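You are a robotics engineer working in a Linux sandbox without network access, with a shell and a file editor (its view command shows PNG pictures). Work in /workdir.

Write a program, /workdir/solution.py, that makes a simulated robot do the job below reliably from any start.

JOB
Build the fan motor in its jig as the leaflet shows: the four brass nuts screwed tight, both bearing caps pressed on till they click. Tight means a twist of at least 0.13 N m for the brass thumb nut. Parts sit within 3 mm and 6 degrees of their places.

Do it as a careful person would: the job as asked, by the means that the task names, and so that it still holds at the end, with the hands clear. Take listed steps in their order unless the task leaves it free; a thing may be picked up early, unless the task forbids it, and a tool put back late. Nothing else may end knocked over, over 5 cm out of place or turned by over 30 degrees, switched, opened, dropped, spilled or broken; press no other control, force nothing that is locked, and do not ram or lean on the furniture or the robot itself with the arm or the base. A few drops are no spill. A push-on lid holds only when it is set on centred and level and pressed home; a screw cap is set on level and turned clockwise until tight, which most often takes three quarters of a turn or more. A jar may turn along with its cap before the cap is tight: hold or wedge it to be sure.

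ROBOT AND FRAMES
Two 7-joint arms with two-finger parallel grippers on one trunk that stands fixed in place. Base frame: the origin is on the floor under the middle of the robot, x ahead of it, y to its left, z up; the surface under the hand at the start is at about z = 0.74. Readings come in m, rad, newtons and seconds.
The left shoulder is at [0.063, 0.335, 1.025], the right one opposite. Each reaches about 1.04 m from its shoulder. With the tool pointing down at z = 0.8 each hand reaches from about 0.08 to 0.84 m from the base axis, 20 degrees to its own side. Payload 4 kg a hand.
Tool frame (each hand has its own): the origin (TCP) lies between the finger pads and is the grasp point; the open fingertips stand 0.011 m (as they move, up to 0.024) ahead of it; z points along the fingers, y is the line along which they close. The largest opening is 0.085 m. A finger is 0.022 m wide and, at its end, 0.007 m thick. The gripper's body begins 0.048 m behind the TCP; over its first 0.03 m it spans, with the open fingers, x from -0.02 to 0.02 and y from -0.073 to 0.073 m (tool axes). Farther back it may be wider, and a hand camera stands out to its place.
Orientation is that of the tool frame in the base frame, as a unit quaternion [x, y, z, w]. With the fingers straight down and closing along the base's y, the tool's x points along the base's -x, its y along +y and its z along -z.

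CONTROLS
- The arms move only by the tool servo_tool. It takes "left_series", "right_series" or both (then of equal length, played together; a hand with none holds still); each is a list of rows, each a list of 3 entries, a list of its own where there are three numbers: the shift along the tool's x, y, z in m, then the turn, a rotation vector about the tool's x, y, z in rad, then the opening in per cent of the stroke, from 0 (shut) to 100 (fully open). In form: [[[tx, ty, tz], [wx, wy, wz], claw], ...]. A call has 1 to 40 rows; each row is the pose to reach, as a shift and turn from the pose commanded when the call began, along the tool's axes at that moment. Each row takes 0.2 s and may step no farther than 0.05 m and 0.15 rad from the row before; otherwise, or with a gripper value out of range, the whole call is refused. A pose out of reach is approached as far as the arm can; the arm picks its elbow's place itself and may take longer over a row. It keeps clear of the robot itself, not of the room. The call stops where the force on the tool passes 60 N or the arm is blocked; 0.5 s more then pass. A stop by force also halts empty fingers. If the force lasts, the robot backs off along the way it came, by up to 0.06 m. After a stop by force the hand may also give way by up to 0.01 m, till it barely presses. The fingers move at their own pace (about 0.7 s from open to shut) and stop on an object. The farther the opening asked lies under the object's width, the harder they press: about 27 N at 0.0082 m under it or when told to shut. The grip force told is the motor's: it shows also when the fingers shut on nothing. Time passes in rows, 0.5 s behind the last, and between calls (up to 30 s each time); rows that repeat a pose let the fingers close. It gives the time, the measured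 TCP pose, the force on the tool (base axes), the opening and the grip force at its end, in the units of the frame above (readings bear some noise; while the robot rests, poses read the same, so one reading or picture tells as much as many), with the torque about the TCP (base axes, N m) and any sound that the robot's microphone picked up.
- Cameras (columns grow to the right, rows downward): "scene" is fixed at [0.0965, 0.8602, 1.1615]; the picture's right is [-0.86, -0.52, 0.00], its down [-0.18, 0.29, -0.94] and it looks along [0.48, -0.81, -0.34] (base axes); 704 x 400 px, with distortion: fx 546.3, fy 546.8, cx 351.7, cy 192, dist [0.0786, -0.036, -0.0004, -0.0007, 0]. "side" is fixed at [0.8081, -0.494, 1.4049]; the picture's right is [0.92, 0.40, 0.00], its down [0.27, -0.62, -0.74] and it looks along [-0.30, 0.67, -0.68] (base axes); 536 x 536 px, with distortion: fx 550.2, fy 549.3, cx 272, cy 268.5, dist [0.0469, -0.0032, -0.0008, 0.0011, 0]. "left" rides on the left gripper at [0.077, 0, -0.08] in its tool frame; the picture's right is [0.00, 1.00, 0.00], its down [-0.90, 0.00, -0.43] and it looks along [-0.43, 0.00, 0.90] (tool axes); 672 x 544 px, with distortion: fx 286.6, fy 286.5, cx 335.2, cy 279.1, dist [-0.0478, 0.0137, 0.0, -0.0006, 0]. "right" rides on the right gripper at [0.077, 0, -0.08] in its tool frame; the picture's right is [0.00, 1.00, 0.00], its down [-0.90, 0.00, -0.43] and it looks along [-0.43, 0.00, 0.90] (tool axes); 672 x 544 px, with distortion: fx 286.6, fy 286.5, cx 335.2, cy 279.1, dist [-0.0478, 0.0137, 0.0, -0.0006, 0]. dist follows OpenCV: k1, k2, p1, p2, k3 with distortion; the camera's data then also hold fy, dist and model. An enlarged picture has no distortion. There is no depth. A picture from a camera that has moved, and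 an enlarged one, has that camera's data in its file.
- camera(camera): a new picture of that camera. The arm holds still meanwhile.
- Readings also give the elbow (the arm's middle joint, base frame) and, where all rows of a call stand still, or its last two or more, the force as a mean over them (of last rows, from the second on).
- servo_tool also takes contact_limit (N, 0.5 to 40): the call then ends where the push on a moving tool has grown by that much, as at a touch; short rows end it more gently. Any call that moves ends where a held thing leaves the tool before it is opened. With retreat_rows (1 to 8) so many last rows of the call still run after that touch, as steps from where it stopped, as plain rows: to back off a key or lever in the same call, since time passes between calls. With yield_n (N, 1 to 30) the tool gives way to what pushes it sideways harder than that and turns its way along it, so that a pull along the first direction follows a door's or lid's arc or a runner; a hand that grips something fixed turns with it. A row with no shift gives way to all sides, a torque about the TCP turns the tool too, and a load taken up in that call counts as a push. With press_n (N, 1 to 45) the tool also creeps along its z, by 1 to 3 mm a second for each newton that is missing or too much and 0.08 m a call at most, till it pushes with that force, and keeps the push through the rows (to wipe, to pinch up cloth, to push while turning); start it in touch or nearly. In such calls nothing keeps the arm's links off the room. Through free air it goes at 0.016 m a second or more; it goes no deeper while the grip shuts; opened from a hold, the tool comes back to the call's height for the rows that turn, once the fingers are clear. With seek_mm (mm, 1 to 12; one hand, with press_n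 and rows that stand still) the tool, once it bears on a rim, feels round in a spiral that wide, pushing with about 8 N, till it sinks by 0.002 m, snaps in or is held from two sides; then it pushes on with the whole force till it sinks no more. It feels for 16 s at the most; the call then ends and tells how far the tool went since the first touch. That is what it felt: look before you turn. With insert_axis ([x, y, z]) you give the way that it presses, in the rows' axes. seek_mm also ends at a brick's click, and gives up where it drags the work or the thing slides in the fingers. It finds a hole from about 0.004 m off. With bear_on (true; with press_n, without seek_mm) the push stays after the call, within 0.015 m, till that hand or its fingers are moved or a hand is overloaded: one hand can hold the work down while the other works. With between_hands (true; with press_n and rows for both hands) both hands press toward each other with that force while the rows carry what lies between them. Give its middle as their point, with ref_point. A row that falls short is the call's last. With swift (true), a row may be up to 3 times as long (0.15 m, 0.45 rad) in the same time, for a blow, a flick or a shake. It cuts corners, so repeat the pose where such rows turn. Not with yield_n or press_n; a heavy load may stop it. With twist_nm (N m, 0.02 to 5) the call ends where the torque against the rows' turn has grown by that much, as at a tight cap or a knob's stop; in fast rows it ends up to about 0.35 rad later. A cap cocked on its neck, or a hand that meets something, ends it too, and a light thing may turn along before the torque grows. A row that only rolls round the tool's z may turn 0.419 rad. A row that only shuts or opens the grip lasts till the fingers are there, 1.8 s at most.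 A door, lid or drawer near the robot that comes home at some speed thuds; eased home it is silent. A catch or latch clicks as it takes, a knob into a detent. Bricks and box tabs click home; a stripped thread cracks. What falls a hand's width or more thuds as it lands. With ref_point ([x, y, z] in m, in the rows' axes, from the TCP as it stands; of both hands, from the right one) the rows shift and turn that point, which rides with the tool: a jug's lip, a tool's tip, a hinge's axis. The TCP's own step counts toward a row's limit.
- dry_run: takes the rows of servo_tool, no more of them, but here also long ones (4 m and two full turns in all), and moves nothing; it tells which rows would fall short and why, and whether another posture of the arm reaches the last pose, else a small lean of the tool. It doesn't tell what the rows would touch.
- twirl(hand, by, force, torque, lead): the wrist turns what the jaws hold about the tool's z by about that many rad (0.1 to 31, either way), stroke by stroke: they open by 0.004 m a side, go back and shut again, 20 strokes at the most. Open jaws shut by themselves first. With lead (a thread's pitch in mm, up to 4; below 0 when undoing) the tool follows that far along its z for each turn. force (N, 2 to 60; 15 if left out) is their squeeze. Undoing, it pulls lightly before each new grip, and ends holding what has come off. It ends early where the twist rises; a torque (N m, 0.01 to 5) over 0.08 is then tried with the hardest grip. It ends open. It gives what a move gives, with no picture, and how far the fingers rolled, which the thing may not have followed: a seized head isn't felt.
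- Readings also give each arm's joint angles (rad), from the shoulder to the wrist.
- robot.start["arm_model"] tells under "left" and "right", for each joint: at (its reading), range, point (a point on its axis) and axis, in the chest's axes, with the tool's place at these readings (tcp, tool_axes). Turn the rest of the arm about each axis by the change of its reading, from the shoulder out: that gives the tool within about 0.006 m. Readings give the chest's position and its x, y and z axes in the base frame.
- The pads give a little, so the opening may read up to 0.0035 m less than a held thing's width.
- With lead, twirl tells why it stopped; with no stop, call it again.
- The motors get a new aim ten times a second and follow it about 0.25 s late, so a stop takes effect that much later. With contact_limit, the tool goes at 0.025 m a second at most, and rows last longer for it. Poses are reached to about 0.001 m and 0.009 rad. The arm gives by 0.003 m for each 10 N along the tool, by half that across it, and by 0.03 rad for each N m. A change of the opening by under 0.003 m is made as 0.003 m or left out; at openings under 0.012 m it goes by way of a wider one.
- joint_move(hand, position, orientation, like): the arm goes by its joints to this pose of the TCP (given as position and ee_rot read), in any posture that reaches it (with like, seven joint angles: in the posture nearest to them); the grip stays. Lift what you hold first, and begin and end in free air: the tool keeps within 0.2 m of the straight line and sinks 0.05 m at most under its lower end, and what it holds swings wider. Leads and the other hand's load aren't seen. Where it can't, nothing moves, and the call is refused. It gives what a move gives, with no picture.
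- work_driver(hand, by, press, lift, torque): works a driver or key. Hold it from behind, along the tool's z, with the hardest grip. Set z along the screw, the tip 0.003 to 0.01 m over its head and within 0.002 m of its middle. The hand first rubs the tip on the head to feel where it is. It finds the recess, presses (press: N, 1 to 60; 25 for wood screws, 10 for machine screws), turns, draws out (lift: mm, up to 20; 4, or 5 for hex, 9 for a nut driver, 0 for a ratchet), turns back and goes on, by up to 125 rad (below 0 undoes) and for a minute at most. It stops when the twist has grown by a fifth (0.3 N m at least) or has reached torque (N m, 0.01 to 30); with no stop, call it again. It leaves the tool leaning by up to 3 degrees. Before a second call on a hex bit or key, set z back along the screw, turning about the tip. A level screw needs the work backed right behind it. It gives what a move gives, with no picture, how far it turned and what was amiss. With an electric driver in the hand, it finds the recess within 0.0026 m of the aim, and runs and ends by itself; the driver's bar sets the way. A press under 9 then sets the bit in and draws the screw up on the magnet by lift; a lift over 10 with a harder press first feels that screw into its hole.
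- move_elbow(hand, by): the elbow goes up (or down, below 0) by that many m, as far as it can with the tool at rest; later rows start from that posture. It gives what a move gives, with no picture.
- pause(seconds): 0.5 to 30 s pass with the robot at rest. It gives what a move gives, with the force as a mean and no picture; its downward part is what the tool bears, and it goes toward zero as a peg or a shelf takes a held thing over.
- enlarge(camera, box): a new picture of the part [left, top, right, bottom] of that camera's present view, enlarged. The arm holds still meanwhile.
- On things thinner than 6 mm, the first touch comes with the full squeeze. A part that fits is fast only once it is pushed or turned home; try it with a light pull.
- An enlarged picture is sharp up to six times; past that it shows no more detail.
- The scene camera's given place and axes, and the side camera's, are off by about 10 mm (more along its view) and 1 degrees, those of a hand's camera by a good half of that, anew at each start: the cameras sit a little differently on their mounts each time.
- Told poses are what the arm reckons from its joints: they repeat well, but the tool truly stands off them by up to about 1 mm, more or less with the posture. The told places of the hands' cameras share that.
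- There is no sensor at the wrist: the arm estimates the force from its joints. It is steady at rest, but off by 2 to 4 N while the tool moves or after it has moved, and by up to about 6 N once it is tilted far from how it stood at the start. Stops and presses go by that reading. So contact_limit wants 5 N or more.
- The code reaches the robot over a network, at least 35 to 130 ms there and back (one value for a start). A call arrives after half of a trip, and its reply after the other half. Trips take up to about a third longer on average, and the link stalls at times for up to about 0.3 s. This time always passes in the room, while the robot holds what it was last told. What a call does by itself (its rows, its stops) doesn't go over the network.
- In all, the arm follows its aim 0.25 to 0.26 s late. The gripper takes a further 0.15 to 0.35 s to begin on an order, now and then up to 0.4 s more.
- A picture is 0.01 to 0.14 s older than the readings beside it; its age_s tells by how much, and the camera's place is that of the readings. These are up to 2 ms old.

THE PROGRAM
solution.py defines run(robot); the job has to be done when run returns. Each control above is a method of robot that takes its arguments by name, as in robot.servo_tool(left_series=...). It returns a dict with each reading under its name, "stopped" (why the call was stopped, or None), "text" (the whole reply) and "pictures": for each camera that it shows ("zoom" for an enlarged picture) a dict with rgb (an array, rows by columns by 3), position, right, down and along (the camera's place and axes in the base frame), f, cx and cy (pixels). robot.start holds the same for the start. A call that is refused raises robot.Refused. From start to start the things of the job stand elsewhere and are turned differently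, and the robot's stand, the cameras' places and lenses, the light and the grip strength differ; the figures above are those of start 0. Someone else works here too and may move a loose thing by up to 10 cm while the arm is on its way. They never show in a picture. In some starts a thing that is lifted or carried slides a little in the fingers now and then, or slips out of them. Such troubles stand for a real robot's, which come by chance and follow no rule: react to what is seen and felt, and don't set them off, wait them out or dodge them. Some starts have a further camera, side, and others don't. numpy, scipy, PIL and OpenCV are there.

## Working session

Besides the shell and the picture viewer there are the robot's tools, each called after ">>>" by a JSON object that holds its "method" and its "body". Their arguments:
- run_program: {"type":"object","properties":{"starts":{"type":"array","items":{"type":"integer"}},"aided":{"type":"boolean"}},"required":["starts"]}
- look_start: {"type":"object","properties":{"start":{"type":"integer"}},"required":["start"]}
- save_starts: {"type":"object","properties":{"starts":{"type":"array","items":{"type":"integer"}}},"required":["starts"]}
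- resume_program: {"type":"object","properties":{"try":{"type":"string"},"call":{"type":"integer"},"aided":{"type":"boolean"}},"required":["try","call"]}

Start 0 reads:
clock: 0.0
left_position: [0.5086, 0.3681, 1.0174]
left_ee_rot: [0.0, 1.0, 0.001, 0.001]
left_ft_force: [0.0, 0.0, 0.0]
left_torque: [0.0, 0.0, 0.0]
left_grip_width: 0.0852
left_grasp_force: 0.0
left_joint angles: [0.51, 0.452, 0.909, 1.527, -0.36, 1.339, -2.709]
left_elbow: [0.228, 0.2449, 1.401]
right_position: [0.376, -0.0146, 1.0595]
right_ee_rot: [-0.001, 1.0, 0.0, 0.0]
right_ft_force: [0.0, 0.0, 0.0]
right_torque: [0.0, 0.0, 0.0]
right_grip_width: 0.0852
right_grasp_force: 0.1
right_joint angles: [0.757, 0.332, -0.033, 1.412, 0.012, 1.398, 2.351]
right_elbow: [0.163, -0.24, 1.4229]
chest position: [-0.0001, -0.0, 1.0249]
chest axes: [[1.0, 0.0004, 0.0], [-0.0004, 1.0, 0.0], [0.0, 0.0, 1.0]]
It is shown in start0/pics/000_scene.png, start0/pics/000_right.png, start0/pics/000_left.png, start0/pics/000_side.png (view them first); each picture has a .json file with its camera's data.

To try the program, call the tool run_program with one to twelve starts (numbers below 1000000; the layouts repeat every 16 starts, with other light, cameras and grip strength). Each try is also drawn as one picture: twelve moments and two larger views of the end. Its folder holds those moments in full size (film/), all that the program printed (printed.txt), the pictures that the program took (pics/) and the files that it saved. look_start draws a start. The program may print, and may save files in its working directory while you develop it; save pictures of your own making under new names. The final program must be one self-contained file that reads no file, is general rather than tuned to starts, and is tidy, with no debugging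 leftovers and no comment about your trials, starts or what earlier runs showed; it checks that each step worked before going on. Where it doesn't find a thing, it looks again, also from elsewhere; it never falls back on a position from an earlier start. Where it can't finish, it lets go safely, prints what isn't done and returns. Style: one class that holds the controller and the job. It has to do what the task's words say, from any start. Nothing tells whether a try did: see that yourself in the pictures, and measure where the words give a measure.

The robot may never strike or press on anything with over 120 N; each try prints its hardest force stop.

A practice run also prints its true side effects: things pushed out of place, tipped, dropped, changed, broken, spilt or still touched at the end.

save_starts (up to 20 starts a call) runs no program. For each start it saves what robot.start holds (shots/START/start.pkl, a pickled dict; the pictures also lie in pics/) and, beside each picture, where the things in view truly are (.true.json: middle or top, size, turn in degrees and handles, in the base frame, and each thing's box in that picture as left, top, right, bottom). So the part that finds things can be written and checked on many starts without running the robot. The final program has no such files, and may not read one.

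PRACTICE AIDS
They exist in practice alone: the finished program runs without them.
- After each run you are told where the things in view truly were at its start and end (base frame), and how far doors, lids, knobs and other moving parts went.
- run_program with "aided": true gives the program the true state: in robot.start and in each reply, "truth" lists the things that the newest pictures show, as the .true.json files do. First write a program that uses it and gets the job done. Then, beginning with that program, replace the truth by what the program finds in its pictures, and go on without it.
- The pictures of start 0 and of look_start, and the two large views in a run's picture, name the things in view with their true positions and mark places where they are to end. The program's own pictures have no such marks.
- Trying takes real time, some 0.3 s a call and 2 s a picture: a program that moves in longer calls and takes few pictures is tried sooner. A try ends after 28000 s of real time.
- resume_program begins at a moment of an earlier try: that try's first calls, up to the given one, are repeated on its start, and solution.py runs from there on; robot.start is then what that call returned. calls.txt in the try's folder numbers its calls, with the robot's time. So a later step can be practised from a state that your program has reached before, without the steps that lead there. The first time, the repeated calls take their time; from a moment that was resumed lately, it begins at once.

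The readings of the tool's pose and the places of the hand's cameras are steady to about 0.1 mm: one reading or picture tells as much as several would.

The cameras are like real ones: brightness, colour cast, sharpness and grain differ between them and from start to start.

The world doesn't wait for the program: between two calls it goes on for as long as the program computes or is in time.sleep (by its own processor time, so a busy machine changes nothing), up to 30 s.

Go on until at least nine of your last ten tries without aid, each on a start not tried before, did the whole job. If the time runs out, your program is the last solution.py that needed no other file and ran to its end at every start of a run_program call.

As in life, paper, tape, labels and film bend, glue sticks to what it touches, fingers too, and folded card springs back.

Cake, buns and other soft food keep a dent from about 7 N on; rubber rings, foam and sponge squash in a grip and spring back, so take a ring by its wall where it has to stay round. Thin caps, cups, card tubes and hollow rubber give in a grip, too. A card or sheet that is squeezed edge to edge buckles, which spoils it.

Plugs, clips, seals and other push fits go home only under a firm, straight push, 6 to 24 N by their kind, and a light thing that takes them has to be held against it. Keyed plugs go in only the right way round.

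```bash
cd /workdir; ls -laR . | head -50; nproc; free -g; python3 -c "import cv2, numpy, scipy; print(cv2.__version__, numpy.__version__, scipy.__version__)"; pip list 2>/dev/null
```

```text
.:
total 16
drwxr-xr-x  4 agent agent 4096 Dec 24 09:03 .
drwxr-xr-x 22 root  root  4096 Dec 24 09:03 ..
drwxr-xr-x  2 agent agent 4096 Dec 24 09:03 pics
drwxr-xr-x  3 agent agent 4096 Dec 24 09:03 start0

./pics:
total 8
drwxr-xr-x 2 agent agent 4096 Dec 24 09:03 .
drwxr-xr-x 4 agent agent 4096 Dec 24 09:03 ..

./start0:
total 12
drwxr-xr-x 3 agent agent 4096 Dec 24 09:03 .
drwxr-xr-x 4 agent agent 4096 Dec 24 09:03 ..
drwxr-xr-x 2 agent agent 4096 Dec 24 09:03 pics

./start0/pics:
total 1848
drwxr-xr-x 2 agent agent   4096 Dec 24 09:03 .
drwxr-xr-x 3 agent agent   4096 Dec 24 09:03 ..
-rw-r--r-- 1 agent agent    270 Jan  1  1970 000_left.json
-rw-r--r-- 1 agent agent 529241 Jan  1  1970 000_left.png
-rw-r--r-- 1 agent agent    273 Jan  1  1970 000_right.json
-rw-r--r-- 1 agent agent 467464 Jan  1  1970 000_right.png
-rw-r--r-- 1 agent agent    277 Jan  1  1970 000_scene.json
-rw-r--r-- 1 agent agent 426755 Jan  1  1970 000_scene.png
-rw-r--r-- 1 agent agent    276 Jan  1  1970 000_side.json
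-rw-r--r-- 1 agent agent 433544 Jan  1  1970 000_side.png
2
               total        used        free      shared  buff/cache   available
Mem:               3           0           3           0           0           3
Swap:              0           0           0
4.12.0 2.3.5 1.16.1
```

View /workdir/start0/pics/000_scene.png

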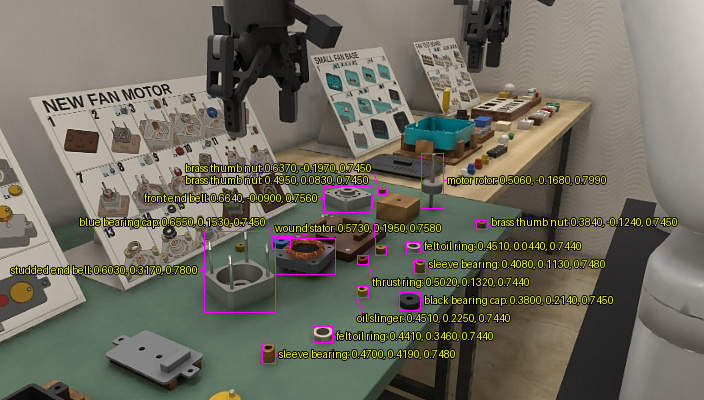

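View /workdir/start0/pics/000_right.png

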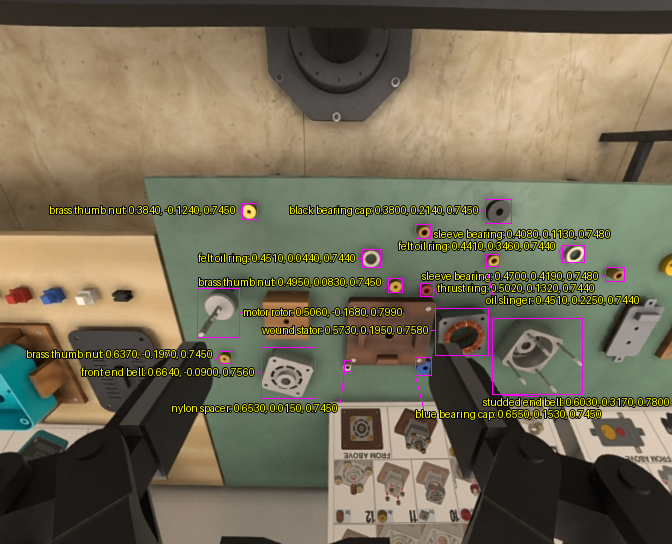

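View /workdir/start0/pics/000_left.png

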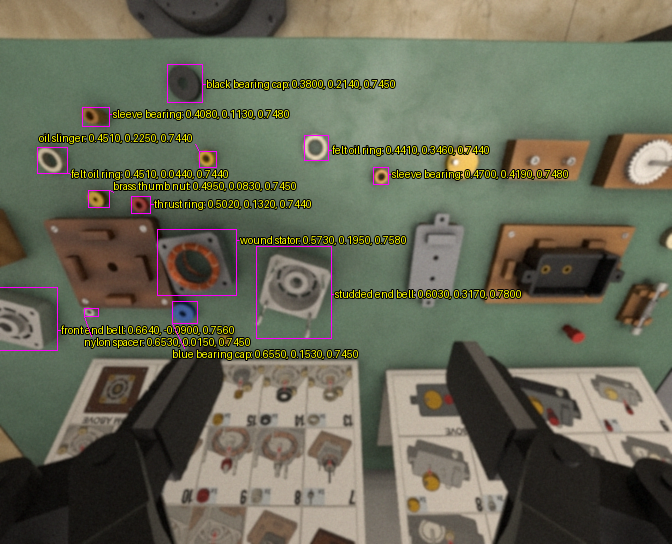

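View /workdir/start0/pics/000_side.png

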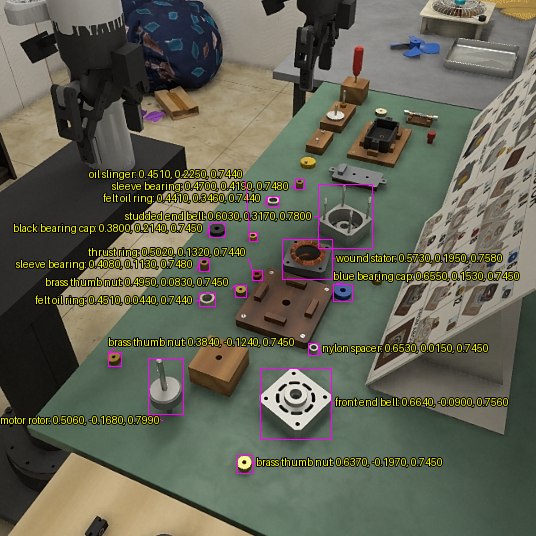

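>>> {"method": "save_starts", "body": {"starts": [0,1,2,3,4,5,6,7,8,9,10,11,12,13,14,15]}}

```text
shots/0: start.pkl, pics/000_scene.true.json, pics/000_right.true.json, pics/000_left.true.json, pics/000_side.true.json
shots/1: start.pkl, pics/000_scene.true.json, pics/000_right.true.json, pics/000_left.true.json, pics/000_side.true.json
shots/2: start.pkl, pics/000_scene.true.json, pics/000_right.true.json, pics/000_left.true.json, pics/000_side.true.json
shots/3: start.pkl, pics/000_scene.true.json, pics/000_right.true.json, pics/000_left.true.json, pics/000_side.true.json
shots/4: start.pkl, pics/000_scene.true.json, pics/000_right.true.json, pics/000_left.true.json, pics/000_side.true.json
shots/5: start.pkl, pics/000_scene.true.json, pics/000_right.true.json, pics/000_left.true.json, pics/000_side.true.json
shots/6: start.pkl, pics/000_scene.true.json, pics/000_right.true.json, pics/000_left.true.json, pics/000_side.true.json
shots/7: start.pkl, pics/000_scene.true.json, pics/000_right.true.json, pics/000_left.true.json, pics/000_side.true.json
shots/8: start.pkl, pics/000_scene.true.json, pics/000_right.true.json, pics/000_left.true.json, pics/000_side.true.json
shots/9: start.pkl, pics/000_scene.true.json, pics/000_right.true.json, pics/000_left.true.json, pics/000_side.true.json
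shots/10: start.pkl, pics/000_scene.true.json, pics/000_right.true.json, pics/000_left.true.json, pics/000_side.true.json
shots/11: start.pkl, pics/000_scene.true.json, pics/000_right.true.json, pics/000_left.true.json, pics/000_side.true.json
shots/12: start.pkl, pics/000_scene.true.json, pics/000_right.true.json, pics/000_left.true.json, pics/000_side.true.json
shots/13: start.pkl, pics/000_scene.true.json, pics/000_right.true.json, pics/000_left.true.json, pics/000_side.true.json
shots/14: start.pkl, pics/000_scene.true.json, pics/000_right.true.json, pics/000_left.true.json, pics/000_side.true.json
shots/15: start.pkl, pics/000_scene.true.json, pics/000_right.true.json, pics/000_left.true.json, pics/000_side.true.json
```

```bash
cd /workdir; cat start0/pics/*.json; ls -R shots | head -40
```

```text
{"position": [0.4305, 0.3682, 1.0979], "right": [0.0008, 1.0, 0.0032], "down": [0.9025, -0.0021, 0.4306], "along": [0.4306, 0.0025, -0.9025], "f": 286.6, "cx": 335.2, "cy": 279.1, "fy": 286.5, "dist": [-0.0478, 0.0137, 0.0, -0.0006, 0], "model": "radial", "age_s": 0.09}{"position": [0.2996, -0.0149, 1.1401], "right": [-0.0002, 1.0, 0.0009], "down": [0.9027, -0.0002, 0.4301], "along": [0.4301, 0.0009, -0.9027], "f": 286.6, "cx": 335.2, "cy": 279.1, "fy": 286.5, "dist": [-0.0478, 0.0137, 0.0, -0.0006, 0], "model": "radial", "age_s": 0.092}{"position": [0.0965, 0.8602, 1.1615], "right": [-0.8567, -0.5158, 0.0], "down": [-0.1757, 0.2917, -0.9402], "along": [0.485, -0.8055, -0.3405], "f": 546.3, "cx": 351.7, "cy": 192.0, "fy": 546.8, "dist": [0.0786, -0.036, -0.0004, -0.0007, 0], "model": "radial", "age_s": 0.091}{"position": [0.8081, -0.494, 1.4049], "right": [0.9155, 0.4024, 0.0], "down": [0.2721, -0.6191, -0.7366], "along": [-0.2964, 0.6744, -0.6763], "f": 550.2, "cx": 272.0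, "cy": 268.5, "fy": 549.3, "dist": [0.0469, -0.0032, -0.0008, 0.0011, 0], "model": "radial", "age_s": 0.078}shots:
0
1
10
11
12
13
14
15
2
3
4
5
6
7
8
9

shots/0:
pics
start.pkl

shots/0/pics:
000_left.json
000_left.png
000_left.true.json
000_right.json
000_right.png
000_right.true.json
000_scene.json
000_scene.png
000_scene.true.json
000_side.json
000_side.png
000_side.true.json

shots/1:
pics
start.pkl
```

```bash
cd /workdir; cat shots/0/pics/000_right.true.json; python3 -c "
import pickle
s=pickle.load(open('shots/0/start.pkl','rb'))
for k,v in s.items():
    if k=='pictures':
        for c,p in v.items(): print(c,{a:(b if a!='rgb' else b.shape) for a,b in p.items()})
    else: print(k,':',v)
"
```

```text
{"time_s": 0.0, "things": [{"name": "studded end bell", "centre": [0.603, 0.317, 0.78], "size": [0.076, 0.076, 0.08], "yaw": 72.0, "tilt": 0, "foot_top_z": [0.74, 0.82], "box": [492, 318, 582, 394]}, {"name": "front end bell", "centre": [0.664, -0.09, 0.756], "size": [0.076, 0.076, 0.033], "yaw": 160.0, "tilt": 0, "foot_top_z": [0.74, 0.773], "box": [261, 347, 315, 398]}, {"name": "sleeve bearing", "centre": [0.47, 0.419, 0.748], "size": [0.016, 0.016, 0.017], "yaw": 164.0, "tilt": 0, "foot_top_z": [0.74, 0.757], "box": [605, 267, 624, 281]}, {"name": "felt oil ring", "centre": [0.441, 0.346, 0.744], "size": [0.026, 0.026, 0.008], "yaw": -23.0, "tilt": 0, "foot_top_z": [0.74, 0.748], "box": [562, 245, 584, 262]}, {"name": "sleeve bearing", "centre": [0.408, 0.113, 0.748], "size": [0.016, 0.016, 0.017], "yaw": 24.0, "tilt": 0, "foot_top_z": [0.74, 0.757], "box": [415, 224, 430, 238]}, {"name": "felt oil ring", "centre": [0.451, 0.044, 0.744], "size": [0.026, 0.026, 0.008], "yaw": 92.0, "tilt": 0, "foot_top_z": [0.74, 0.748], "box": [362, 249, 380, 267]}, {"name":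 "wound stator", "centre": [0.573, 0.195, 0.758], "size": [0.076, 0.076, 0.036], "yaw": -82.0, "tilt": 0, "foot_top_z": [0.74, 0.776], "box": [435, 308, 488, 355]}, {"name": "motor rotor", "centre": [0.506, -0.168, 0.799], "size": [0.044, 0.044, 0.118], "yaw": -69.0, "tilt": 0, "foot_top_z": [0.74, 0.858], "box": [197, 288, 239, 337]}, {"name": "nylon spacer", "centre": [0.653, 0.015, 0.745], "size": [0.014, 0.014, 0.01], "yaw": -45.0, "tilt": 0, "foot_top_z": [0.74, 0.75], "box": [344, 360, 351, 371]}, {"name": "thrust ring", "centre": [0.502, 0.132, 0.744], "size": [0.018, 0.018, 0.007], "yaw": 68.0, "tilt": 0, "foot_top_z": [0.74, 0.747], "box": [420, 283, 433, 296]}, {"name": "oil slinger", "centre": [0.451, 0.225, 0.744], "size": [0.016, 0.016, 0.009], "yaw": 56.0, "tilt": 0, "foot_top_z": [0.74, 0.749], "box": [486, 254, 499, 266]}, {"name": "blue bearing cap", "centre": [0.655, 0.153, 0.745], "size": [0.031, 0.031, 0.01], "yaw": 19.0, "tilt": 0, "foot_top_z": [0.74, 0.75], "box": [415, 357, 431, 375]}, {"name": "black bearing cap", "centre": [0.38, 0.214, 0.745], "size": [0.031, 0.031, 0.01], "yaw": -22.0, "tilt": 0, "foot_top_z": [0.74, 0.75], "box": [485, 199, 511, 223]}, {"name": "brass thumb nut", "centre": [0.495, 0.083, 0.745], "size": [0.018, 0.018, 0.01], "yaw": 37.0, "tilt": 0, "foot_top_z": [0.74, 0.75], "box": [388, 278, 402, 292]}, {"name": "brass thumb nut", "centre": [0.637, -0.197, 0.745], "size": [0.018, 0.018, 0.01], "yaw": -43.0, "tilt": 0, "foot_top_z": [0.74, 0.75], "box": [219, 351, 231, 363]}, {"name": "brass thumb nut", "centre": [0.384, -0.124, 0.745], "size": [0.018, 0.018, 0.01], "yaw": 160.0, "tilt": 0, "foot_top_z": [0.74, 0.75], "box": [242, 203, 257, 219]}]}stopped : None
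text : clock: 0.0
left_position: [0.5086, 0.3681, 1.0174]
left_ee_rot: [0.0, 1.0, 0.001, 0.001]
left_ft_force: [0.0, 0.0, 0.0]
left_torque: [0.0, 0.0, 0.0]
left_grip_width: 0.0852
left_grasp_force: 0.0
left_joint angles: [0.51, 0.452, 0.909, 1.527, -0.36, 1.339, -2.709]
left_elbow: [0.228, 0.2449, 1.401]
right_position: [0.376, -0.0146, 1.0595]
right_ee_rot: [-0.001, 1.0, 0.0, 0.0]
right_ft_force: [0.0, 0.0, 0.0]
right_torque: [0.0, 0.0, 0.0]
right_grip_width: 0.0852
right_grasp_force: 0.1
right_joint angles: [0.757, 0.332, -0.033, 1.412, 0.012, 1.398, 2.351]
right_elbow: [0.163, -0.24, 1.4229]
chest position: [-0.0001, -0.0, 1.0249]
chest axes: [[1.0, 0.0004, 0.0], [-0.0004, 1.0, 0.0], [0.0, 0.0, 1.0]]
clock : 0.0
left_position : [0.5086, 0.3681, 1.0174]
left_ee_rot : [0.0, 1.0, 0.001, 0.001]
left_ft_force : [0.0, 0.0, 0.0]
left_torque : [0.0, 0.0, 0.0]
left_grip_width : 0.0852
left_grasp_force : 0.0
left_joint angles : [0.51, 0.452, 0.909, 1.527, -0.36, 1.339, -2.709]
left_elbow : [0.228, 0.2449, 1.401]
right_position : [0.376, -0.0146, 1.0595]
right_ee_rot : [-0.001, 1.0, 0.0, 0.0]
right_ft_force : [0.0, 0.0, 0.0]
right_torque : [0.0, 0.0, 0.0]
right_grip_width : 0.0852
right_grasp_force : 0.1
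right_joint angles : [0.757, 0.332, -0.033, 1.412, 0.012, 1.398, 2.351]
right_elbow : [0.163, -0.24, 1.4229]
chest position : [-0.0001, -0.0, 1.0249]
chest axes : [[1.0, 0.0004, 0.0], [-0.0004, 1.0, 0.0], [0.0, 0.0, 1.0]]
scene {'position': array([0.0965, 0.8602, 1.1615]), 'right': array([-0.8567, -0.5158,  0.    ]), 'down': array([-0.1757,  0.2917, -0.9402]), 'along': array([ 0.485 , -0.8055, -0.3405]), 'f': 546.3, 'cx': 351.7, 'cy': 192.0, 'fy': 546.8, 'dist': array([ 0.0786, -0.036 , -0.0004, -0.0007,  0.    ]), 'model': 'radial', 'age_s': 0.091, 'rgb': (400, 704, 3)}
right {'position': array([ 0.2996, -0.0149,  1.1401]), 'right': array([-2.e-04,  1.e+00,  9.e-04]), 'down': array([ 9.027e-01, -2.000e-04,  4.301e-01]), 'along': array([ 4.301e-01,  9.000e-04, -9.027e-01]), 'f': 286.6, 'cx': 335.2, 'cy': 279.1, 'fy': 286.5, 'dist': array([-0.0478,  0.0137,  0.    , -0.0006,  0.    ]), 'model': 'radial', 'age_s': 0.092, 'rgb': (544, 672, 3)}
left {'position': array([0.4305, 0.3682, 1.0979]), 'right': array([8.0e-04, 1.0e+00, 3.2e-03]), 'down': array([ 0.9025, -0.0021,  0.4306]), 'along': array([ 0.4306,  0.0025, -0.9025]), 'f': 286.6, 'cx': 335.2, 'cy': 279.1, 'fy': 286.5, 'dist': array([-0.0478,  0.0137,  0.    , -0.0006,  0.    ]), 'model': 'radial', 'age_s': 0.09, 'rgb': (544, 672, 3)}
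side {'position': array([ 0.8081, -0.494 ,  1.4049]), 'right': array([0.9155, 0.4024, 0.    ]), 'down': array([ 0.2721, -0.6191, -0.7366]), 'along': array([-0.2964,  0.6744, -0.6763]), 'f': 550.2, 'cx': 272.0, 'cy': 268.5, 'fy': 549.3, 'dist': array([ 0.0469, -0.0032, -0.0008,  0.0011,  0.    ]), 'model': 'radial', 'age_s': 0.078, 'rgb': (536, 536, 3)}
arm_model : {'left': {'at': [0.51033, 0.45239, 0.90862, 1.52646, -0.36006, 1.33797, -2.7091], 'range': [[-3.05433, 3.05433], [-2.19911, 2.19911], [-3.05433, 3.05433], [0.03491, 2.53073], [-3.05433, 3.05433], [-2.04204, 2.04204], [-3.05433, 3.05433]], 'point': [[0.06, 0.33, -0.1284], [0.0626, 0.3347, 0.0], [0.146, 0.2953, 0.1892], [0.2282, 0.2448, 0.3763], [0.4145, 0.3242, 0.3264], [0.5082, 0.3673, 0.3022], [0.5084, 0.3676, 0.1347]], 'axis': [[0.0, 0.0, -1.0], [0.4884, 0.8726, 0.0], [0.3814, -0.2135, 0.8994], [-0.3186, 0.883, 0.3447], [0.8838, 0.4081, -0.2286], [-0.4189, 0.908, 0.0017], [0.0012, 0.0025, -1.0]], 'slides': [False, False, False, False, False, False, False], 'tcp': [0.5086, 0.3679, -0.0073], 'tool_axes': [[-1.0, 0.0002, -0.0012], [0.0002, 1.0, 0.0025], [0.0012, 0.0025, -1.0]]}, 'right': {'at': [0.75817, 0.33126, -0.03386, 1.4118, 0.01169, 1.39801, 2.35026], 'range': [[-3.05433, 3.05433], [-2.19911, 2.19911], [-3.05433, 3.05433], [0.03491, 2.53073], [-3.05433, 3.05433], [-2.04204, 2.04204], [-3.05433, 3.05433]], 'point': [[0.06, -0.33, -0.1284], [0.0637, -0.3339, 0.0], [0.1178, -0.2915, 0.1989], [0.1629, -0.24, 0.398], [0.3026, -0.0893, 0.3624], [0.3758, -0.0149, 0.3442], [0.3758, -0.0148, 0.1768]], 'axis': [[0.0, 0.0, 1.0], [-0.6875, 0.7261, 0.0], [-0.2361, -0.2236, -0.9457], [-0.7104, 0.7037, 0.011], [-0.692, -0.7013, 0.1712], [-0.7119, 0.7023, -0.0005], [-0.0008, -0.0002, 1.0]], 'slides': [False, False, False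, False, False, False, False], 'tcp': [0.3759, -0.0147, 0.0347], 'tool_axes': [[-1.0, -0.0008, -0.0008], [-0.0008, 1.0, 0.0002], [0.0008, 0.0002, -1.0]]}}
```

```bash
cd /workdir; mkdir -p dev; cat > dev/layouts.py <<'E'
import json,glob,pickle
for s in range(16):
    th={}
    for f in glob.glob(f'shots/{s}/pics/*.true.json'):
        for t in json.load(open(f))['things']:
            th[(t['name'],tuple(t['centre']))]=t
    st=pickle.load(open(f'shots/{s}/start.pkl','rb'))
    print('---',s,len(th),list(st['pictures']),st['left_position'],st['right_position'],st['chest position'], st['pictures']['scene']['position'], st['pictures']['left']['f'],st['pictures']['left']['rgb'].shape)
    for k in sorted(th): 
        t=th[k]; print('   ',t['name'],t['centre'],t['size'],t['yaw'],t['tilt'],t['foot_top_z'], {a:b for a,b in t.items() if a not in('name','centre','size','yaw','tilt','foot_top_z','box')})
E
python3 dev/layouts.py | head -90; python3 dev/layouts.py | grep -- ---
python3 - <<'E'
from PIL import Image
for cam in ['right','left']:
  for k in range(2):
    ims=[Image.open(f'/workdir/shots/{s}/pics/000_{cam}.png') for s in range(8*k,8*k+8)]
    W,H=500,405
    o=Image.new('RGB',(W*4,H*2))
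    for i,im in enumerate(ims): o.paste(im.resize((W,H)),(W*(i%4),H*(i//4)))
    o.save(f'/workdir/dev/m_{cam}{k}.png')
E
```

```text
--- 0 16 ['scene', 'right', 'left', 'side'] [0.5086, 0.3681, 1.0174] [0.376, -0.0146, 1.0595] [-0.0001, -0.0, 1.0249] [0.0965 0.8602 1.1615] 286.6 (544, 672, 3)
    black bearing cap [0.38, 0.214, 0.745] [0.031, 0.031, 0.01] -22.0 0 [0.74, 0.75] {}
    blue bearing cap [0.655, 0.153, 0.745] [0.031, 0.031, 0.01] 19.0 0 [0.74, 0.75] {}
    brass thumb nut [0.384, -0.124, 0.745] [0.018, 0.018, 0.01] 160.0 0 [0.74, 0.75] {}
    brass thumb nut [0.495, 0.083, 0.745] [0.018, 0.018, 0.01] 37.0 0 [0.74, 0.75] {}
    brass thumb nut [0.637, -0.197, 0.745] [0.018, 0.018, 0.01] -43.0 0 [0.74, 0.75] {}
    felt oil ring [0.441, 0.346, 0.744] [0.026, 0.026, 0.008] -23.0 0 [0.74, 0.748] {}
    felt oil ring [0.451, 0.044, 0.744] [0.026, 0.026, 0.008] 92.0 0 [0.74, 0.748] {}
    front end bell [0.664, -0.09, 0.756] [0.076, 0.076, 0.033] 160.0 0 [0.74, 0.773] {}
    motor rotor [0.506, -0.168, 0.799] [0.044, 0.044, 0.118] -69.0 0 [0.74, 0.858] {}
    nylon spacer [0.653, 0.015, 0.745] [0.014, 0.014, 0.01] -45.0 0 [0.74, 0.75] {}
    oil slinger [0.451, 0.225, 0.744] [0.016, 0.016, 0.009] 56.0 0 [0.74, 0.749] {}
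    sleeve bearing [0.408, 0.113, 0.748] [0.016, 0.016, 0.017] 24.0 0 [0.74, 0.757] {}
    sleeve bearing [0.47, 0.419, 0.748] [0.016, 0.016, 0.017] 164.0 0 [0.74, 0.757] {}
    studded end bell [0.603, 0.317, 0.78] [0.076, 0.076, 0.08] 72.0 0 [0.74, 0.82] {}
    thrust ring [0.502, 0.132, 0.744] [0.018, 0.018, 0.007] 68.0 0 [0.74, 0.747] {}
    wound stator [0.573, 0.195, 0.758] [0.076, 0.076, 0.036] -82.0 0 [0.74, 0.776] {}
--- 1 16 ['scene', 'right', 'left', 'side'] [0.4558, 0.2957, 1.0253] [0.4507, -0.0922, 1.0758] [0.0001, 0.0002, 1.0248] [0.3035 0.7913 1.0623] 286.6 (544, 672, 3)
    black bearing cap [0.757, 0.068, 0.745] [0.031, 0.031, 0.01] 70.0 0 [0.74, 0.75] {}
    blue bearing cap [0.602, 0.265, 0.745] [0.031, 0.031, 0.01] -108.0 0 [0.74, 0.75] {}
    brass thumb nut [0.522, -0.321, 0.745] [0.018, 0.018, 0.01] 171.0 0 [0.74, 0.75] {}
    brass thumb nut [0.545, -0.097, 0.745] [0.018, 0.018, 0.01] -140.0 0 [0.74, 0.75] {}
    brass thumb nut [0.734, -0.083, 0.745] [0.018, 0.018, 0.01] 0.0 0 [0.74, 0.75] {}
    felt oil ring [0.468, -0.194, 0.744] [0.026, 0.026, 0.008] -84.0 0 [0.74, 0.748] {}
    felt oil ring [0.522, 0.239, 0.744] [0.026, 0.026, 0.008] 47.0 0 [0.74, 0.748] {}
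    front end bell [0.704, -0.175, 0.756] [0.076, 0.076, 0.033] -9.0 0 [0.74, 0.773] {}
    motor rotor [0.438, -0.012, 0.799] [0.044, 0.044, 0.118] -117.0 0 [0.74, 0.858] {}
    nylon spacer [0.509, 0.018, 0.745] [0.014, 0.014, 0.01] 87.0 0 [0.74, 0.75] {}
    oil slinger [0.538, 0.283, 0.744] [0.016, 0.016, 0.009] 173.0 0 [0.74, 0.749] {}
    sleeve bearing [0.495, -0.124, 0.748] [0.016, 0.016, 0.017] 60.0 0 [0.74, 0.757] {}
    sleeve bearing [0.709, 0.077, 0.748] [0.016, 0.016, 0.017] 92.0 0 [0.74, 0.757] {}
    studded end bell [0.689, 0.164, 0.78] [0.076, 0.076, 0.08] 63.0 0 [0.74, 0.82] {}
    thrust ring [0.667, 0.329, 0.744] [0.018, 0.018, 0.007] -34.0 0 [0.74, 0.747] {}
    wound stator [0.471, 0.113, 0.758] [0.076, 0.076, 0.036] 142.0 0 [0.74, 0.776] {}
--- 2 16 ['scene', 'right', 'left', 'side'] [0.5209, 0.3488, 1.052] [0.4533, -0.0764, 1.038] [-0.0, 0.0001, 1.025] [ 0.1002 -0.6666  1.0664] 286.6 (544, 672, 3)
    black bearing cap [0.519, 0.015, 0.745] [0.031, 0.031, 0.01] 87.0 0 [0.74, 0.75] {}
    blue bearing cap [0.586, 0.19, 0.745] [0.031, 0.031, 0.01] -104.0 0 [0.74, 0.75] {}
    brass thumb nut [0.487, -0.177, 0.745] [0.018, 0.018, 0.01] 109.0 0 [0.74, 0.75] {}
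    brass thumb nut [0.592, -0.109, 0.745] [0.018, 0.018, 0.01] 170.0 0 [0.74, 0.75] {}
    brass thumb nut [0.763, -0.015, 0.745] [0.018, 0.018, 0.01] -8.0 0 [0.74, 0.75] {}
    felt oil ring [0.562, 0.104, 0.744] [0.026, 0.026, 0.008] -94.0 0 [0.74, 0.748] {}
    felt oil ring [0.617, -0.296, 0.744] [0.026, 0.026, 0.008] 60.0 0 [0.74, 0.748] {}
    front end bell [0.71, -0.133, 0.756] [0.076, 0.076, 0.033] 172.0 0 [0.74, 0.773] {}
    motor rotor [0.484, 0.125, 0.799] [0.044, 0.044, 0.118] 16.0 0 [0.74, 0.858] {}
    nylon spacer [0.546, -0.034, 0.745] [0.014, 0.014, 0.01] -73.0 0 [0.74, 0.75] {}
    oil slinger [0.541, 0.198, 0.744] [0.016, 0.016, 0.009] -2.0 0 [0.74, 0.749] {}
    sleeve bearing [0.466, -0.097, 0.748] [0.016, 0.016, 0.017] 96.0 0 [0.74, 0.757] {}
    sleeve bearing [0.488, 0.181, 0.748] [0.016, 0.016, 0.017] -83.0 0 [0.74, 0.757] {}
    studded end bell [0.723, 0.159, 0.78] [0.076, 0.076, 0.08] 132.0 0 [0.74, 0.82] {}
    thrust ring [0.623, 0.077, 0.744] [0.018, 0.018, 0.007] 176.0 0 [0.74, 0.747] {}
    wound stator [0.455, 0.247, 0.758] [0.076, 0.076, 0.036] -3.0 0 [0.74, 0.776] {}
--- 3 16 ['scene', 'right', 'left', 'side'] [0.4625, 0.2856, 1.0735] [0.4442, -0.1178, 1.0491] [-0.0001, -0.0001, 1.0247] [ 0.2157 -0.7686  1.0797] 286.6 (544, 672, 3)
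    black bearing cap [0.568, -0.072, 0.745] [0.031, 0.031, 0.01] 110.0 0 [0.74, 0.75] {}
    blue bearing cap [0.591, 0.087, 0.745] [0.031, 0.031, 0.01] 102.0 0 [0.74, 0.75] {}
    brass thumb nut [0.556, -0.128, 0.745] [0.018, 0.018, 0.01] -54.0 0 [0.74, 0.75] {}
    brass thumb nut [0.776, -0.06, 0.745] [0.018, 0.018, 0.01] -87.0 0 [0.74, 0.75] {}
    brass thumb nut [0.857, -0.222, 0.745] [0.018, 0.018, 0.01] 31.0 0 [0.74, 0.75] {}
    felt oil ring [0.488, -0.213, 0.744] [0.026, 0.026, 0.008] -29.0 0 [0.74, 0.748] {}
    felt oil ring [0.781, -0.002, 0.744] [0.026, 0.026, 0.008] -108.0 0 [0.74, 0.748] {}
    front end bell [0.715, -0.231, 0.756] [0.076, 0.076, 0.033] 21.0 0 [0.74, 0.773] {}
    motor rotor [0.617, -0.267, 0.799] [0.044, 0.044, 0.118] 161.0 0 [0.74, 0.858] {}
    nylon spacer [0.662, -0.055, 0.745] [0.014, 0.014, 0.01] -107.0 0 [0.74, 0.75] {}
    oil slinger [0.739, 0.388, 0.744] [0.016, 0.016, 0.009] 154.0 0 [0.74, 0.749] {}
    sleeve bearing [0.632, 0.305, 0.748] [0.016, 0.016, 0.017] 40.0 0 [0.74, 0.757] {}
    sleeve bearing [0.696, 0.281, 0.748] [0.016, 0.016, 0.017] -141.0 0 [0.74, 0.757] {}
    studded end bell [0.734, 0.184, 0.78] [0.076, 0.076, 0.08] 13.0 0 [0.74, 0.82] {}
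    thrust ring [0.457, 0.037, 0.744] [0.018, 0.018, 0.007] 83.0 0 [0.74, 0.747] {}
    wound stator [0.605, 0.192, 0.758] [0.076, 0.076, 0.036] 125.0 0 [0.74, 0.776] {}
--- 4 16 ['scene', 'right', 'left', 'side'] [0.426, 0.1735, 1.0723] [0.507, -0.1963, 1.03] [-0.0001, 0.0001, 1.0249] [ 0.2308 -0.8111  1.1591] 286.6 (544, 672, 3)
    black bearing cap [0.732, -0.215, 0.745] [0.031, 0.031, 0.01] 29.0 0 [0.74, 0.75] {}
    blue bearing cap [0.719, 0.192, 0.745] [0.031, 0.031, 0.01] 79.0 0 [0.74, 0.75] {}
    brass thumb nut [0.72, -0.416, 0.745] [0.018, 0.018, 0.01] -122.0 0 [0.74, 0.75] {}
    brass thumb nut [0.755, -0.144, 0.745] [0.018, 0.018, 0.01] 0.0 0 [0.74, 0.75] {}
    brass thumb nut [0.772, -0.075, 0.745] [0.018, 0.018, 0.01] -110.0 0 [0.74, 0.75] {}
    felt oil ring [0.53, 0.005, 0.744] [0.026, 0.026, 0.008] 51.0 0 [0.74, 0.748] {}
    felt oil ring [0.666, -0.203, 0.744] [0.026, 0.026, 0.008] 38.0 0 [0.74, 0.748] {}
    front end bell [0.64, -0.396, 0.756] [0.076, 0.076, 0.033] 10.0 0 [0.74, 0.773] {}
    motor rotor [0.6, -0.16, 0.799] [0.044, 0.044, 0.118] -93.0 0 [0.74, 0.858] {}
    nylon spacer [0.485, -0.103, 0.745] [0.014, 0.014, 0.01] 144.0 0 [0.74, 0.75] {}
    oil slinger [0.601, -0.059, 0.744] [0.016, 0.016, 0.009] -75.0 0 [0.74, 0.749] {}
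    sleeve bearing [0.535, -0.13, 0.748] [0.016, 0.016, 0.017] 113.0 0 [0.74, 0.757] {}
    sleeve bearing [0.704, 0.126, 0.748] [0.016, 0.016, 0.017] 143.0 0 [0.74, 0.757] {}
    studded end bell [0.699, 0.01, 0.78] [0.076, 0.076, 0.08] 14.0 0 [0.74, 0.82] {}
    thrust ring [0.619, 0.015, 0.744] [0.018, 0.018, 0.007] -134.0 0 [0.74, 0.747] {}
    wound stator [0.481, 0.104, 0.758] [0.076, 0.076, 0.036] -94.0 0 [0.74, 0.776] {}
--- 5 16 ['scene', 'right', 'left', 'side'] [0.5044, 0.2017, 0.9854] [0.4411, -0.1305, 1.0888] [0.0003, -0.0001, 1.0248] [0.3427 0.8174 1.1804] 286.6 (544, 672, 3)
    black bearing cap [0.763, -0.315, 0.745] [0.031, 0.031, 0.01] -163.0 0 [0.74, 0.75] {}
    blue bearing cap [0.734, 0.326, 0.745] [0.031, 0.031, 0.01] 140.0 0 [0.74, 0.75] {}
    brass thumb nut [0.446, -0.053, 0.745] [0.018, 0.018, 0.01] 21.0 0 [0.74, 0.75] {}
    brass thumb nut [0.519, -0.245, 0.745] [0.018, 0.018, 0.01] 55.0 0 [0.74, 0.75] {}
--- 0 16 ['scene', 'right', 'left', 'side'] [0.5086, 0.3681, 1.0174] [0.376, -0.0146, 1.0595] [-0.0001, -0.0, 1.0249] [0.0965 0.8602 1.1615] 286.6 (544, 672, 3)
--- 1 16 ['scene', 'right', 'left', 'side'] [0.4558, 0.2957, 1.0253] [0.4507, -0.0922, 1.0758] [0.0001, 0.0002, 1.0248] [0.3035 0.7913 1.0623] 286.6 (544, 672, 3)
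--- 2 16 ['scene', 'right', 'left', 'side'] [0.5209, 0.3488, 1.052] [0.4533, -0.0764, 1.038] [-0.0, 0.0001, 1.025] [ 0.1002 -0.6666  1.0664] 286.6 (544, 672, 3)
--- 3 16 ['scene', 'right', 'left', 'side'] [0.4625, 0.2856, 1.0735] [0.4442, -0.1178, 1.0491] [-0.0001, -0.0001, 1.0247] [ 0.2157 -0.7686  1.0797] 286.6 (544, 672, 3)
--- 4 16 ['scene', 'right', 'left', 'side'] [0.426, 0.1735, 1.0723] [0.507, -0.1963, 1.03] [-0.0001, 0.0001, 1.0249] [ 0.2308 -0.8111  1.1591] 286.6 (544, 672, 3)
--- 5 16 ['scene', 'right', 'left', 'side'] [0.5044, 0.2017, 0.9854] [0.4411, -0.1305, 1.0888] [0.0003, -0.0001, 1.0248] [0.3427 0.8174 1.1804] 286.6 (544, 672, 3)
--- 6 16 ['scene', 'right', 'left', 'side'] [0.4557, 0.2968, 1.0419] [0.4237, -0.178, 1.0899] [-0.0001, 0.0, 1.0246] [ 0.3609 -0.7487  1.0769] 286.6 (544, 672, 3)
--- 7 16 ['scene', 'right', 'left', 'side'] [0.5105, 0.187, 1.0504] [0.5026, -0.2072, 1.0002] [0.0001, -0.0001, 1.0249] [0.2887 0.6627 1.2376] 286.6 (544, 672, 3)
--- 8 16 ['scene', 'right', 'left', 'side'] [0.4509, 0.3044, 1.0302] [0.4315, -0.1582, 1.0523] [-0.0001, 0.0001, 1.0248] [ 0.0207 -0.7804  1.218 ] 286.6 (544, 672, 3)
--- 9 16 ['scene', 'right', 'left', 'side'] [0.512, 0.1815, 1.0333] [0.4379, -0.1404, 1.0606] [0.0, -0.0001, 1.0248] [ 0.0994 -0.7178  1.1957] 286.6 (544, 672, 3)
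--- 10 16 ['scene', 'right', 'left', 'side'] [0.513, 0.1802, 1.0259] [0.4229, -0.1796, 1.0832] [-0.0, 0.0001, 1.0249] [ 0.1335 -0.7465  1.2053] 286.6 (544, 672, 3)
--- 11 16 ['scene', 'right', 'left', 'side'] [0.4684, 0.2753, 1.0368] [0.5244, -0.1418, 1.0004] [-0.0001, 0.0001, 1.0249] [ 0.1898 -0.6937  1.2385] 286.6 (544, 672, 3)
--- 12 16 ['scene', 'right', 'left', 'side'] [0.4826, 0.25, 1.0512] [0.4885, -0.2392, 1.014] [-0.0, 0.0001, 1.0249] [ 0.2736 -0.7936  1.2302] 286.6 (544, 672, 3)
--- 13 16 ['scene', 'right', 'left', 'side'] [0.452, 0.0854, 1.0647] [0.4822, -0.3273, 1.026] [0.0, -0.0001, 1.0247] [0.5016 0.6587 1.2589] 286.6 (544, 672, 3)
--- 14 16 ['scene', 'right', 'left', 'side'] [0.5011, 0.2107, 1.0033] [0.4399, -0.133, 1.0756] [0.0001, -0.0001, 1.0248] [0.1774 0.7116 1.0556] 286.6 (544, 672, 3)
--- 15 16 ['scene', 'right', 'left', 'side'] [0.4802, 0.2539, 1.0224] [0.5249, -0.1392, 1.0251] [0.0, -0.0001, 1.0247] [0.0863 0.6831 1.1892] 286.6 (544, 672, 3)Traceback (most recent call last):
  File "/workdir/dev/layouts.py", line 10, in <module>
    t=th[k]; print('   ',t['name'],t['centre'],t['size'],t['yaw'],t['tilt'],t['foot_top_z'], {a:b for a,b in t.items() if a not in('name','centre','size','yaw','tilt','foot_top_z','box')})
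             ~~~~~^^^^^^^^^^^^^^^^^^^^^^^^^^^^^^^^^^^^^^^^^^^^^^^^^^^^^^^^^^^^^^^^^^^^^^^^^^^^^^^^^^^^^^^^^^^^^^^^^^^^^^^^^^^^^^^^^^^^^^^^^^^^^^^^^^^^^^^^^^^^^^^^^^^^^^^^^^^^^^^^^^^^^^^^^^
BrokenPipeError: [Errno 32] Broken pipe
```

View /workdir/dev/m_right0.png

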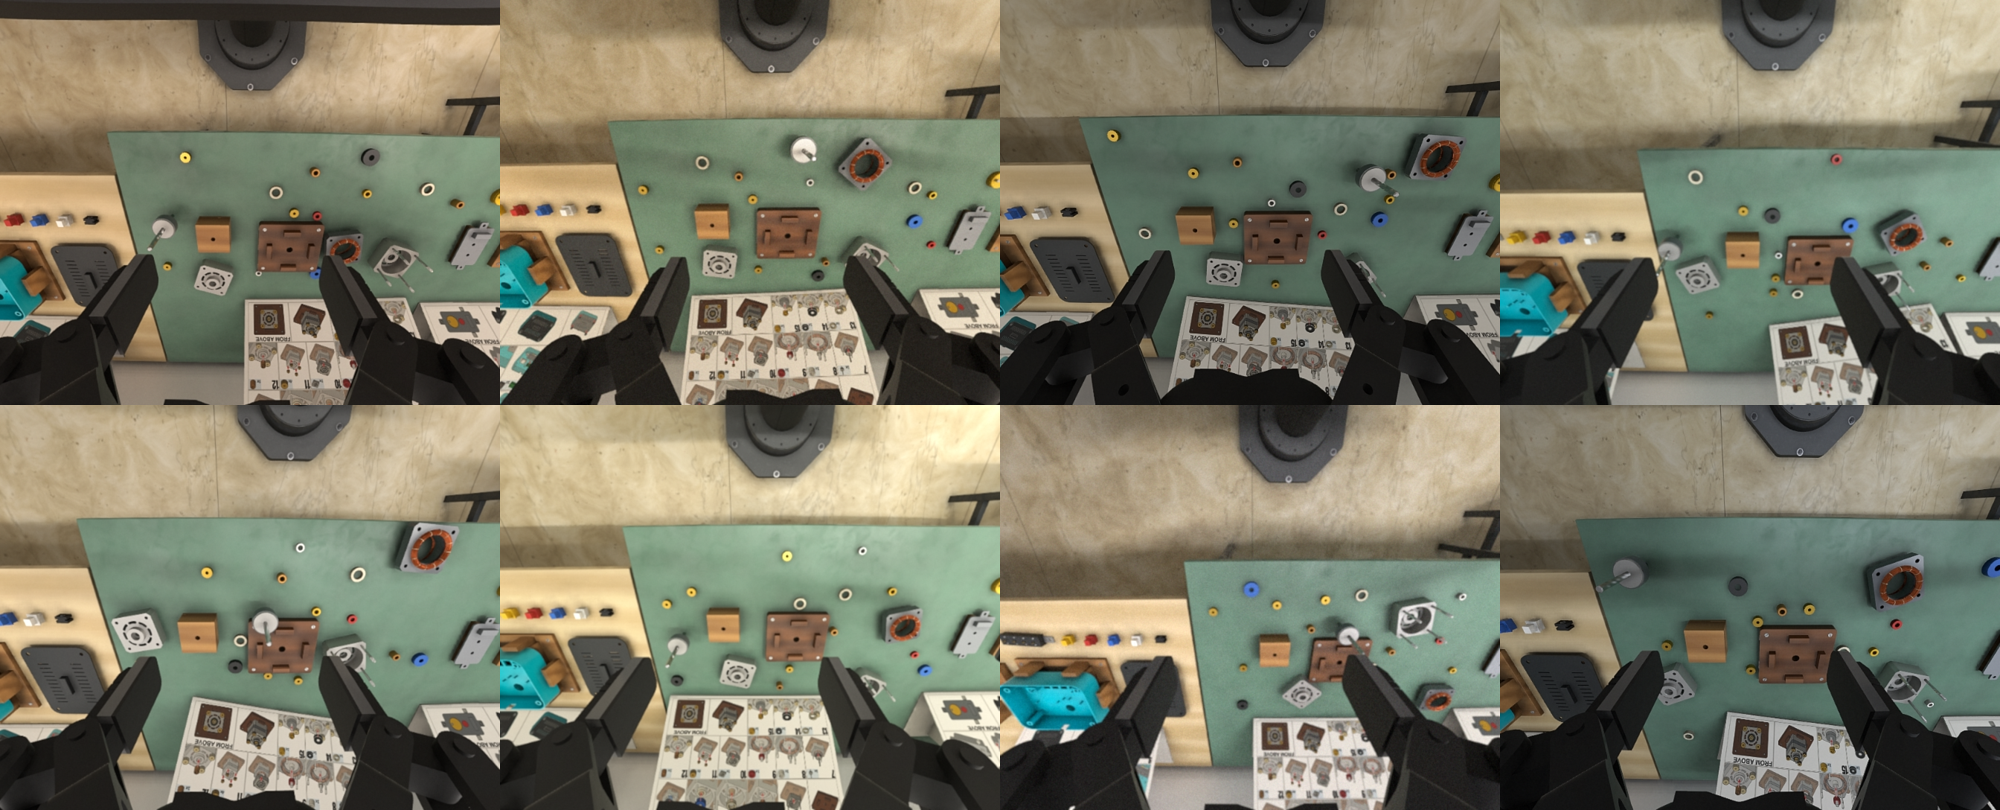

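```bash
cd /workdir; cat > solution.py <<'E'
import numpy as np
from PIL import Image
def run(robot):
    for i,box in enumerate([[30,70,180,180],[130,70,280,180],[60,160,210,280],[160,140,310,260]]):
        r=robot.enlarge(camera='scene',box=box)
        print(r['text'][:600]); p=r['pictures']['zoom']; print({a:(b if a!='rgb' else b.shape) for a,b in p.items()})
    r=robot.camera(camera='left')
    print(r.keys()); print(r['text'])
    print(r.get('truth'))
E
```

```text
(no output)
```

>>> {"method": "run_program", "body": {"starts": [0], "aided": true}}

```text
start 0: the program ran to its end; ended at 0 s after 5 calls; force stops 0; side effects: none; picture: runs/002_start0/film.png
truly, at the start (base frame, m): studded end bell middle [0.603, 0.317, 0.78], turned 72.0 degrees; front end bell middle [0.664, -0.09, 0.756], turned 160.0 degrees; sleeve bearing middle [0.47, 0.419, 0.748], turned 164.0 degrees; felt oil ring middle [0.441, 0.346, 0.744], turned -23.0 degrees; sleeve bearing middle [0.408, 0.113, 0.748], turned 24.0 degrees; felt oil ring middle [0.451, 0.044, 0.744], turned 92.0 degrees; wound stator middle [0.573, 0.195, 0.758], turned -82.0 degrees; motor rotor middle [0.506, -0.168, 0.799], turned -69.0 degrees; nylon spacer middle [0.653, 0.015, 0.745], turned -45.0 degrees; thrust ring middle [0.502, 0.132, 0.744], turned 68.0 degrees; oil slinger middle [0.451, 0.225, 0.744], turned 56.0 degrees; blue bearing cap middle [0.655, 0.153, 0.745], turned 19.0 degrees; black bearing cap middle [0.38, 0.214, 0.745], turned -22.0 degrees; brass thumb nut middle [0.495, 0.083, 0.745], turned 37.0 degrees; brass thumb nut middle [0.637, -0.197, 0.745], turned -43.0 degrees; brass thumb nut middle [0.384, -0.124, 0.745], turned 160.0 degrees
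truly, at the end (base frame, m): studded end bell middle [0.603, 0.317, 0.78], turned 72.0 degrees; front end bell middle [0.664, -0.09, 0.756], turned 160.0 degrees; sleeve bearing middle [0.47, 0.419, 0.748], turned 164.0 degrees; felt oil ring middle [0.441, 0.346, 0.744], turned -23.0 degrees; sleeve bearing middle [0.408, 0.113, 0.748], turned 24.0 degrees; felt oil ring middle [0.451, 0.044, 0.744], turned 92.0 degrees; wound stator middle [0.573, 0.195, 0.758], turned -82.0 degrees; motor rotor middle [0.506, -0.168, 0.799], turned -69.0 degrees; nylon spacer middle [0.653, 0.015, 0.745], turned -45.0 degrees; thrust ring middle [0.502, 0.132, 0.744], turned 68.0 degrees; oil slinger middle [0.451, 0.225, 0.744], turned 56.0 degrees; blue bearing cap middle [0.655, 0.153, 0.745], turned 19.0 degrees; black bearing cap middle [0.38, 0.214, 0.745], turned -22.0 degrees; brass thumb nut middle [0.495, 0.083, 0.745], turned 37.0 degrees; brass thumb nut middle [0.637, -0.197, 0.745], turned -43.0 degrees; brass thumb nut middle [0.384, -0.124, 0.745], turned 160.0 degrees
'along': array([ 0.485 , -0.8055, -0.3405]), 'f': 1810.4, 'cx': 735.4, 'cy': 171.7, 'age_s': 0.082, 'rgb': (397, 704, 3)}
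dict_keys(['stopped', 'text', 'taken', 'truth', 'pictures'])
taken
[{'name': 'studded end bell', 'centre': [0.603, 0.317, 0.78], 'size': [0.076, 0.076, 0.08], 'yaw': 72.0, 'tilt': 0, 'foot_top_z': [0.74, 0.82]}, {'name': 'front end bell', 'centre': [0.664, -0.09, 0.756], 'size': [0.076, 0.076, 0.033], 'yaw': 160.0, 'tilt': 0, 'foot_top_z': [0.74, 0.773]}, {'name': 'sleeve bearing', 'centre': [0.47, 0.419, 0.748], 'size': [0.016, 0.016, 0.017], 'yaw': 164.0, 'tilt': 0, 'foot_top_z': [0.74, 0.757]}, {'name': 'felt oil ring', 'centre': [0.441, 0.346, 0.744], 'size': [0.026, 0.026, 0.008], 'yaw': -23.0, 'tilt': 0, 'foot_top_z': [0.74, 0.748]}, {'name': 'sleeve bearing', 'centre': [0.408, 0.113, 0.748], 'size': [0.016, 0.016, 0.017], 'yaw': 24.0, 'tilt': 0, 'foot_top_z': [0.74, 0.757]}, {'name': 'felt oil ring', 'centre': [0.451, 0.044, 0.744], 'size': [0.026, 0.026, 0.008], 'yaw': 92.0, 'tilt': 0, 'foot_top_z': [0.74, 0.748]}, {'name': 'wound stator', 'centre': [0.573, 0.195, 0.758], 'size': [0.076, 0.076, 0.036], 'yaw': -82.0, 'tilt': 0, 'foot_top_z': [0.74, 0.776]}, {'name': 'motor rotor', 'centre': [0.506, -0.168, 0.799], 'size': [0.044, 0.044, 0.118], 'yaw': -69.0, 'tilt': 0, 'foot_top_z': [0.74, 0.858]}, {'name': 'nylon spacer', 'centre': [0.653, 0.015, 0.745], 'size': [0.014, 0.014, 0.01], 'yaw': -45.0, 'tilt': 0, 'foot_top_z': [0.74, 0.75]}, {'name': 'thrust ring', 'centre': [0.502, 0.132, 0.744], 'size': [0.018, 0.018, 0.007], 'yaw': 68.0, 'tilt': 0, 'foot_top_z': [0.74, 0.747]}, {'name': 'oil slinger', 'centre': [0.451, 0.225, 0.744], 'size': [0.016, 0.016, 0.009], 'yaw': 56.0, 'tilt': 0, 'foot_top_z': [0.74, 0.749]}, {'name': 'blue bearing cap', 'centre': [0.655, 0.153, 0.745], 'size': [0.031, 0.031, 0.01], 'yaw': 19.0, 'tilt': 0, 'foot_top_z': [0.74, 0.75]}, {'name':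 'black bearing cap', 'centre': [0.38, 0.214, 0.745], 'size': [0.031, 0.031, 0.01], 'yaw': -22.0, 'tilt': 0, 'foot_top_z': [0.74, 0.75]}, {'name': 'brass thumb nut', 'centre': [0.495, 0.083, 0.745], 'size': [0.018, 0.018, 0.01], 'yaw': 37.0, 'tilt': 0, 'foot_top_z': [0.74, 0.75]}, {'name': 'brass thumb nut', 'centre': [0.637, -0.197, 0.745], 'size': [0.018, 0.018, 0.01], 'yaw': -43.0, 'tilt': 0, 'foot_top_z': [0.74, 0.75]}, {'name': 'brass thumb nut', 'centre': [0.384, -0.124, 0.745], 'size': [0.018, 0.018, 0.01], 'yaw': 160.0, 'tilt': 0, 'foot_top_z': [0.74, 0.75]}]
```

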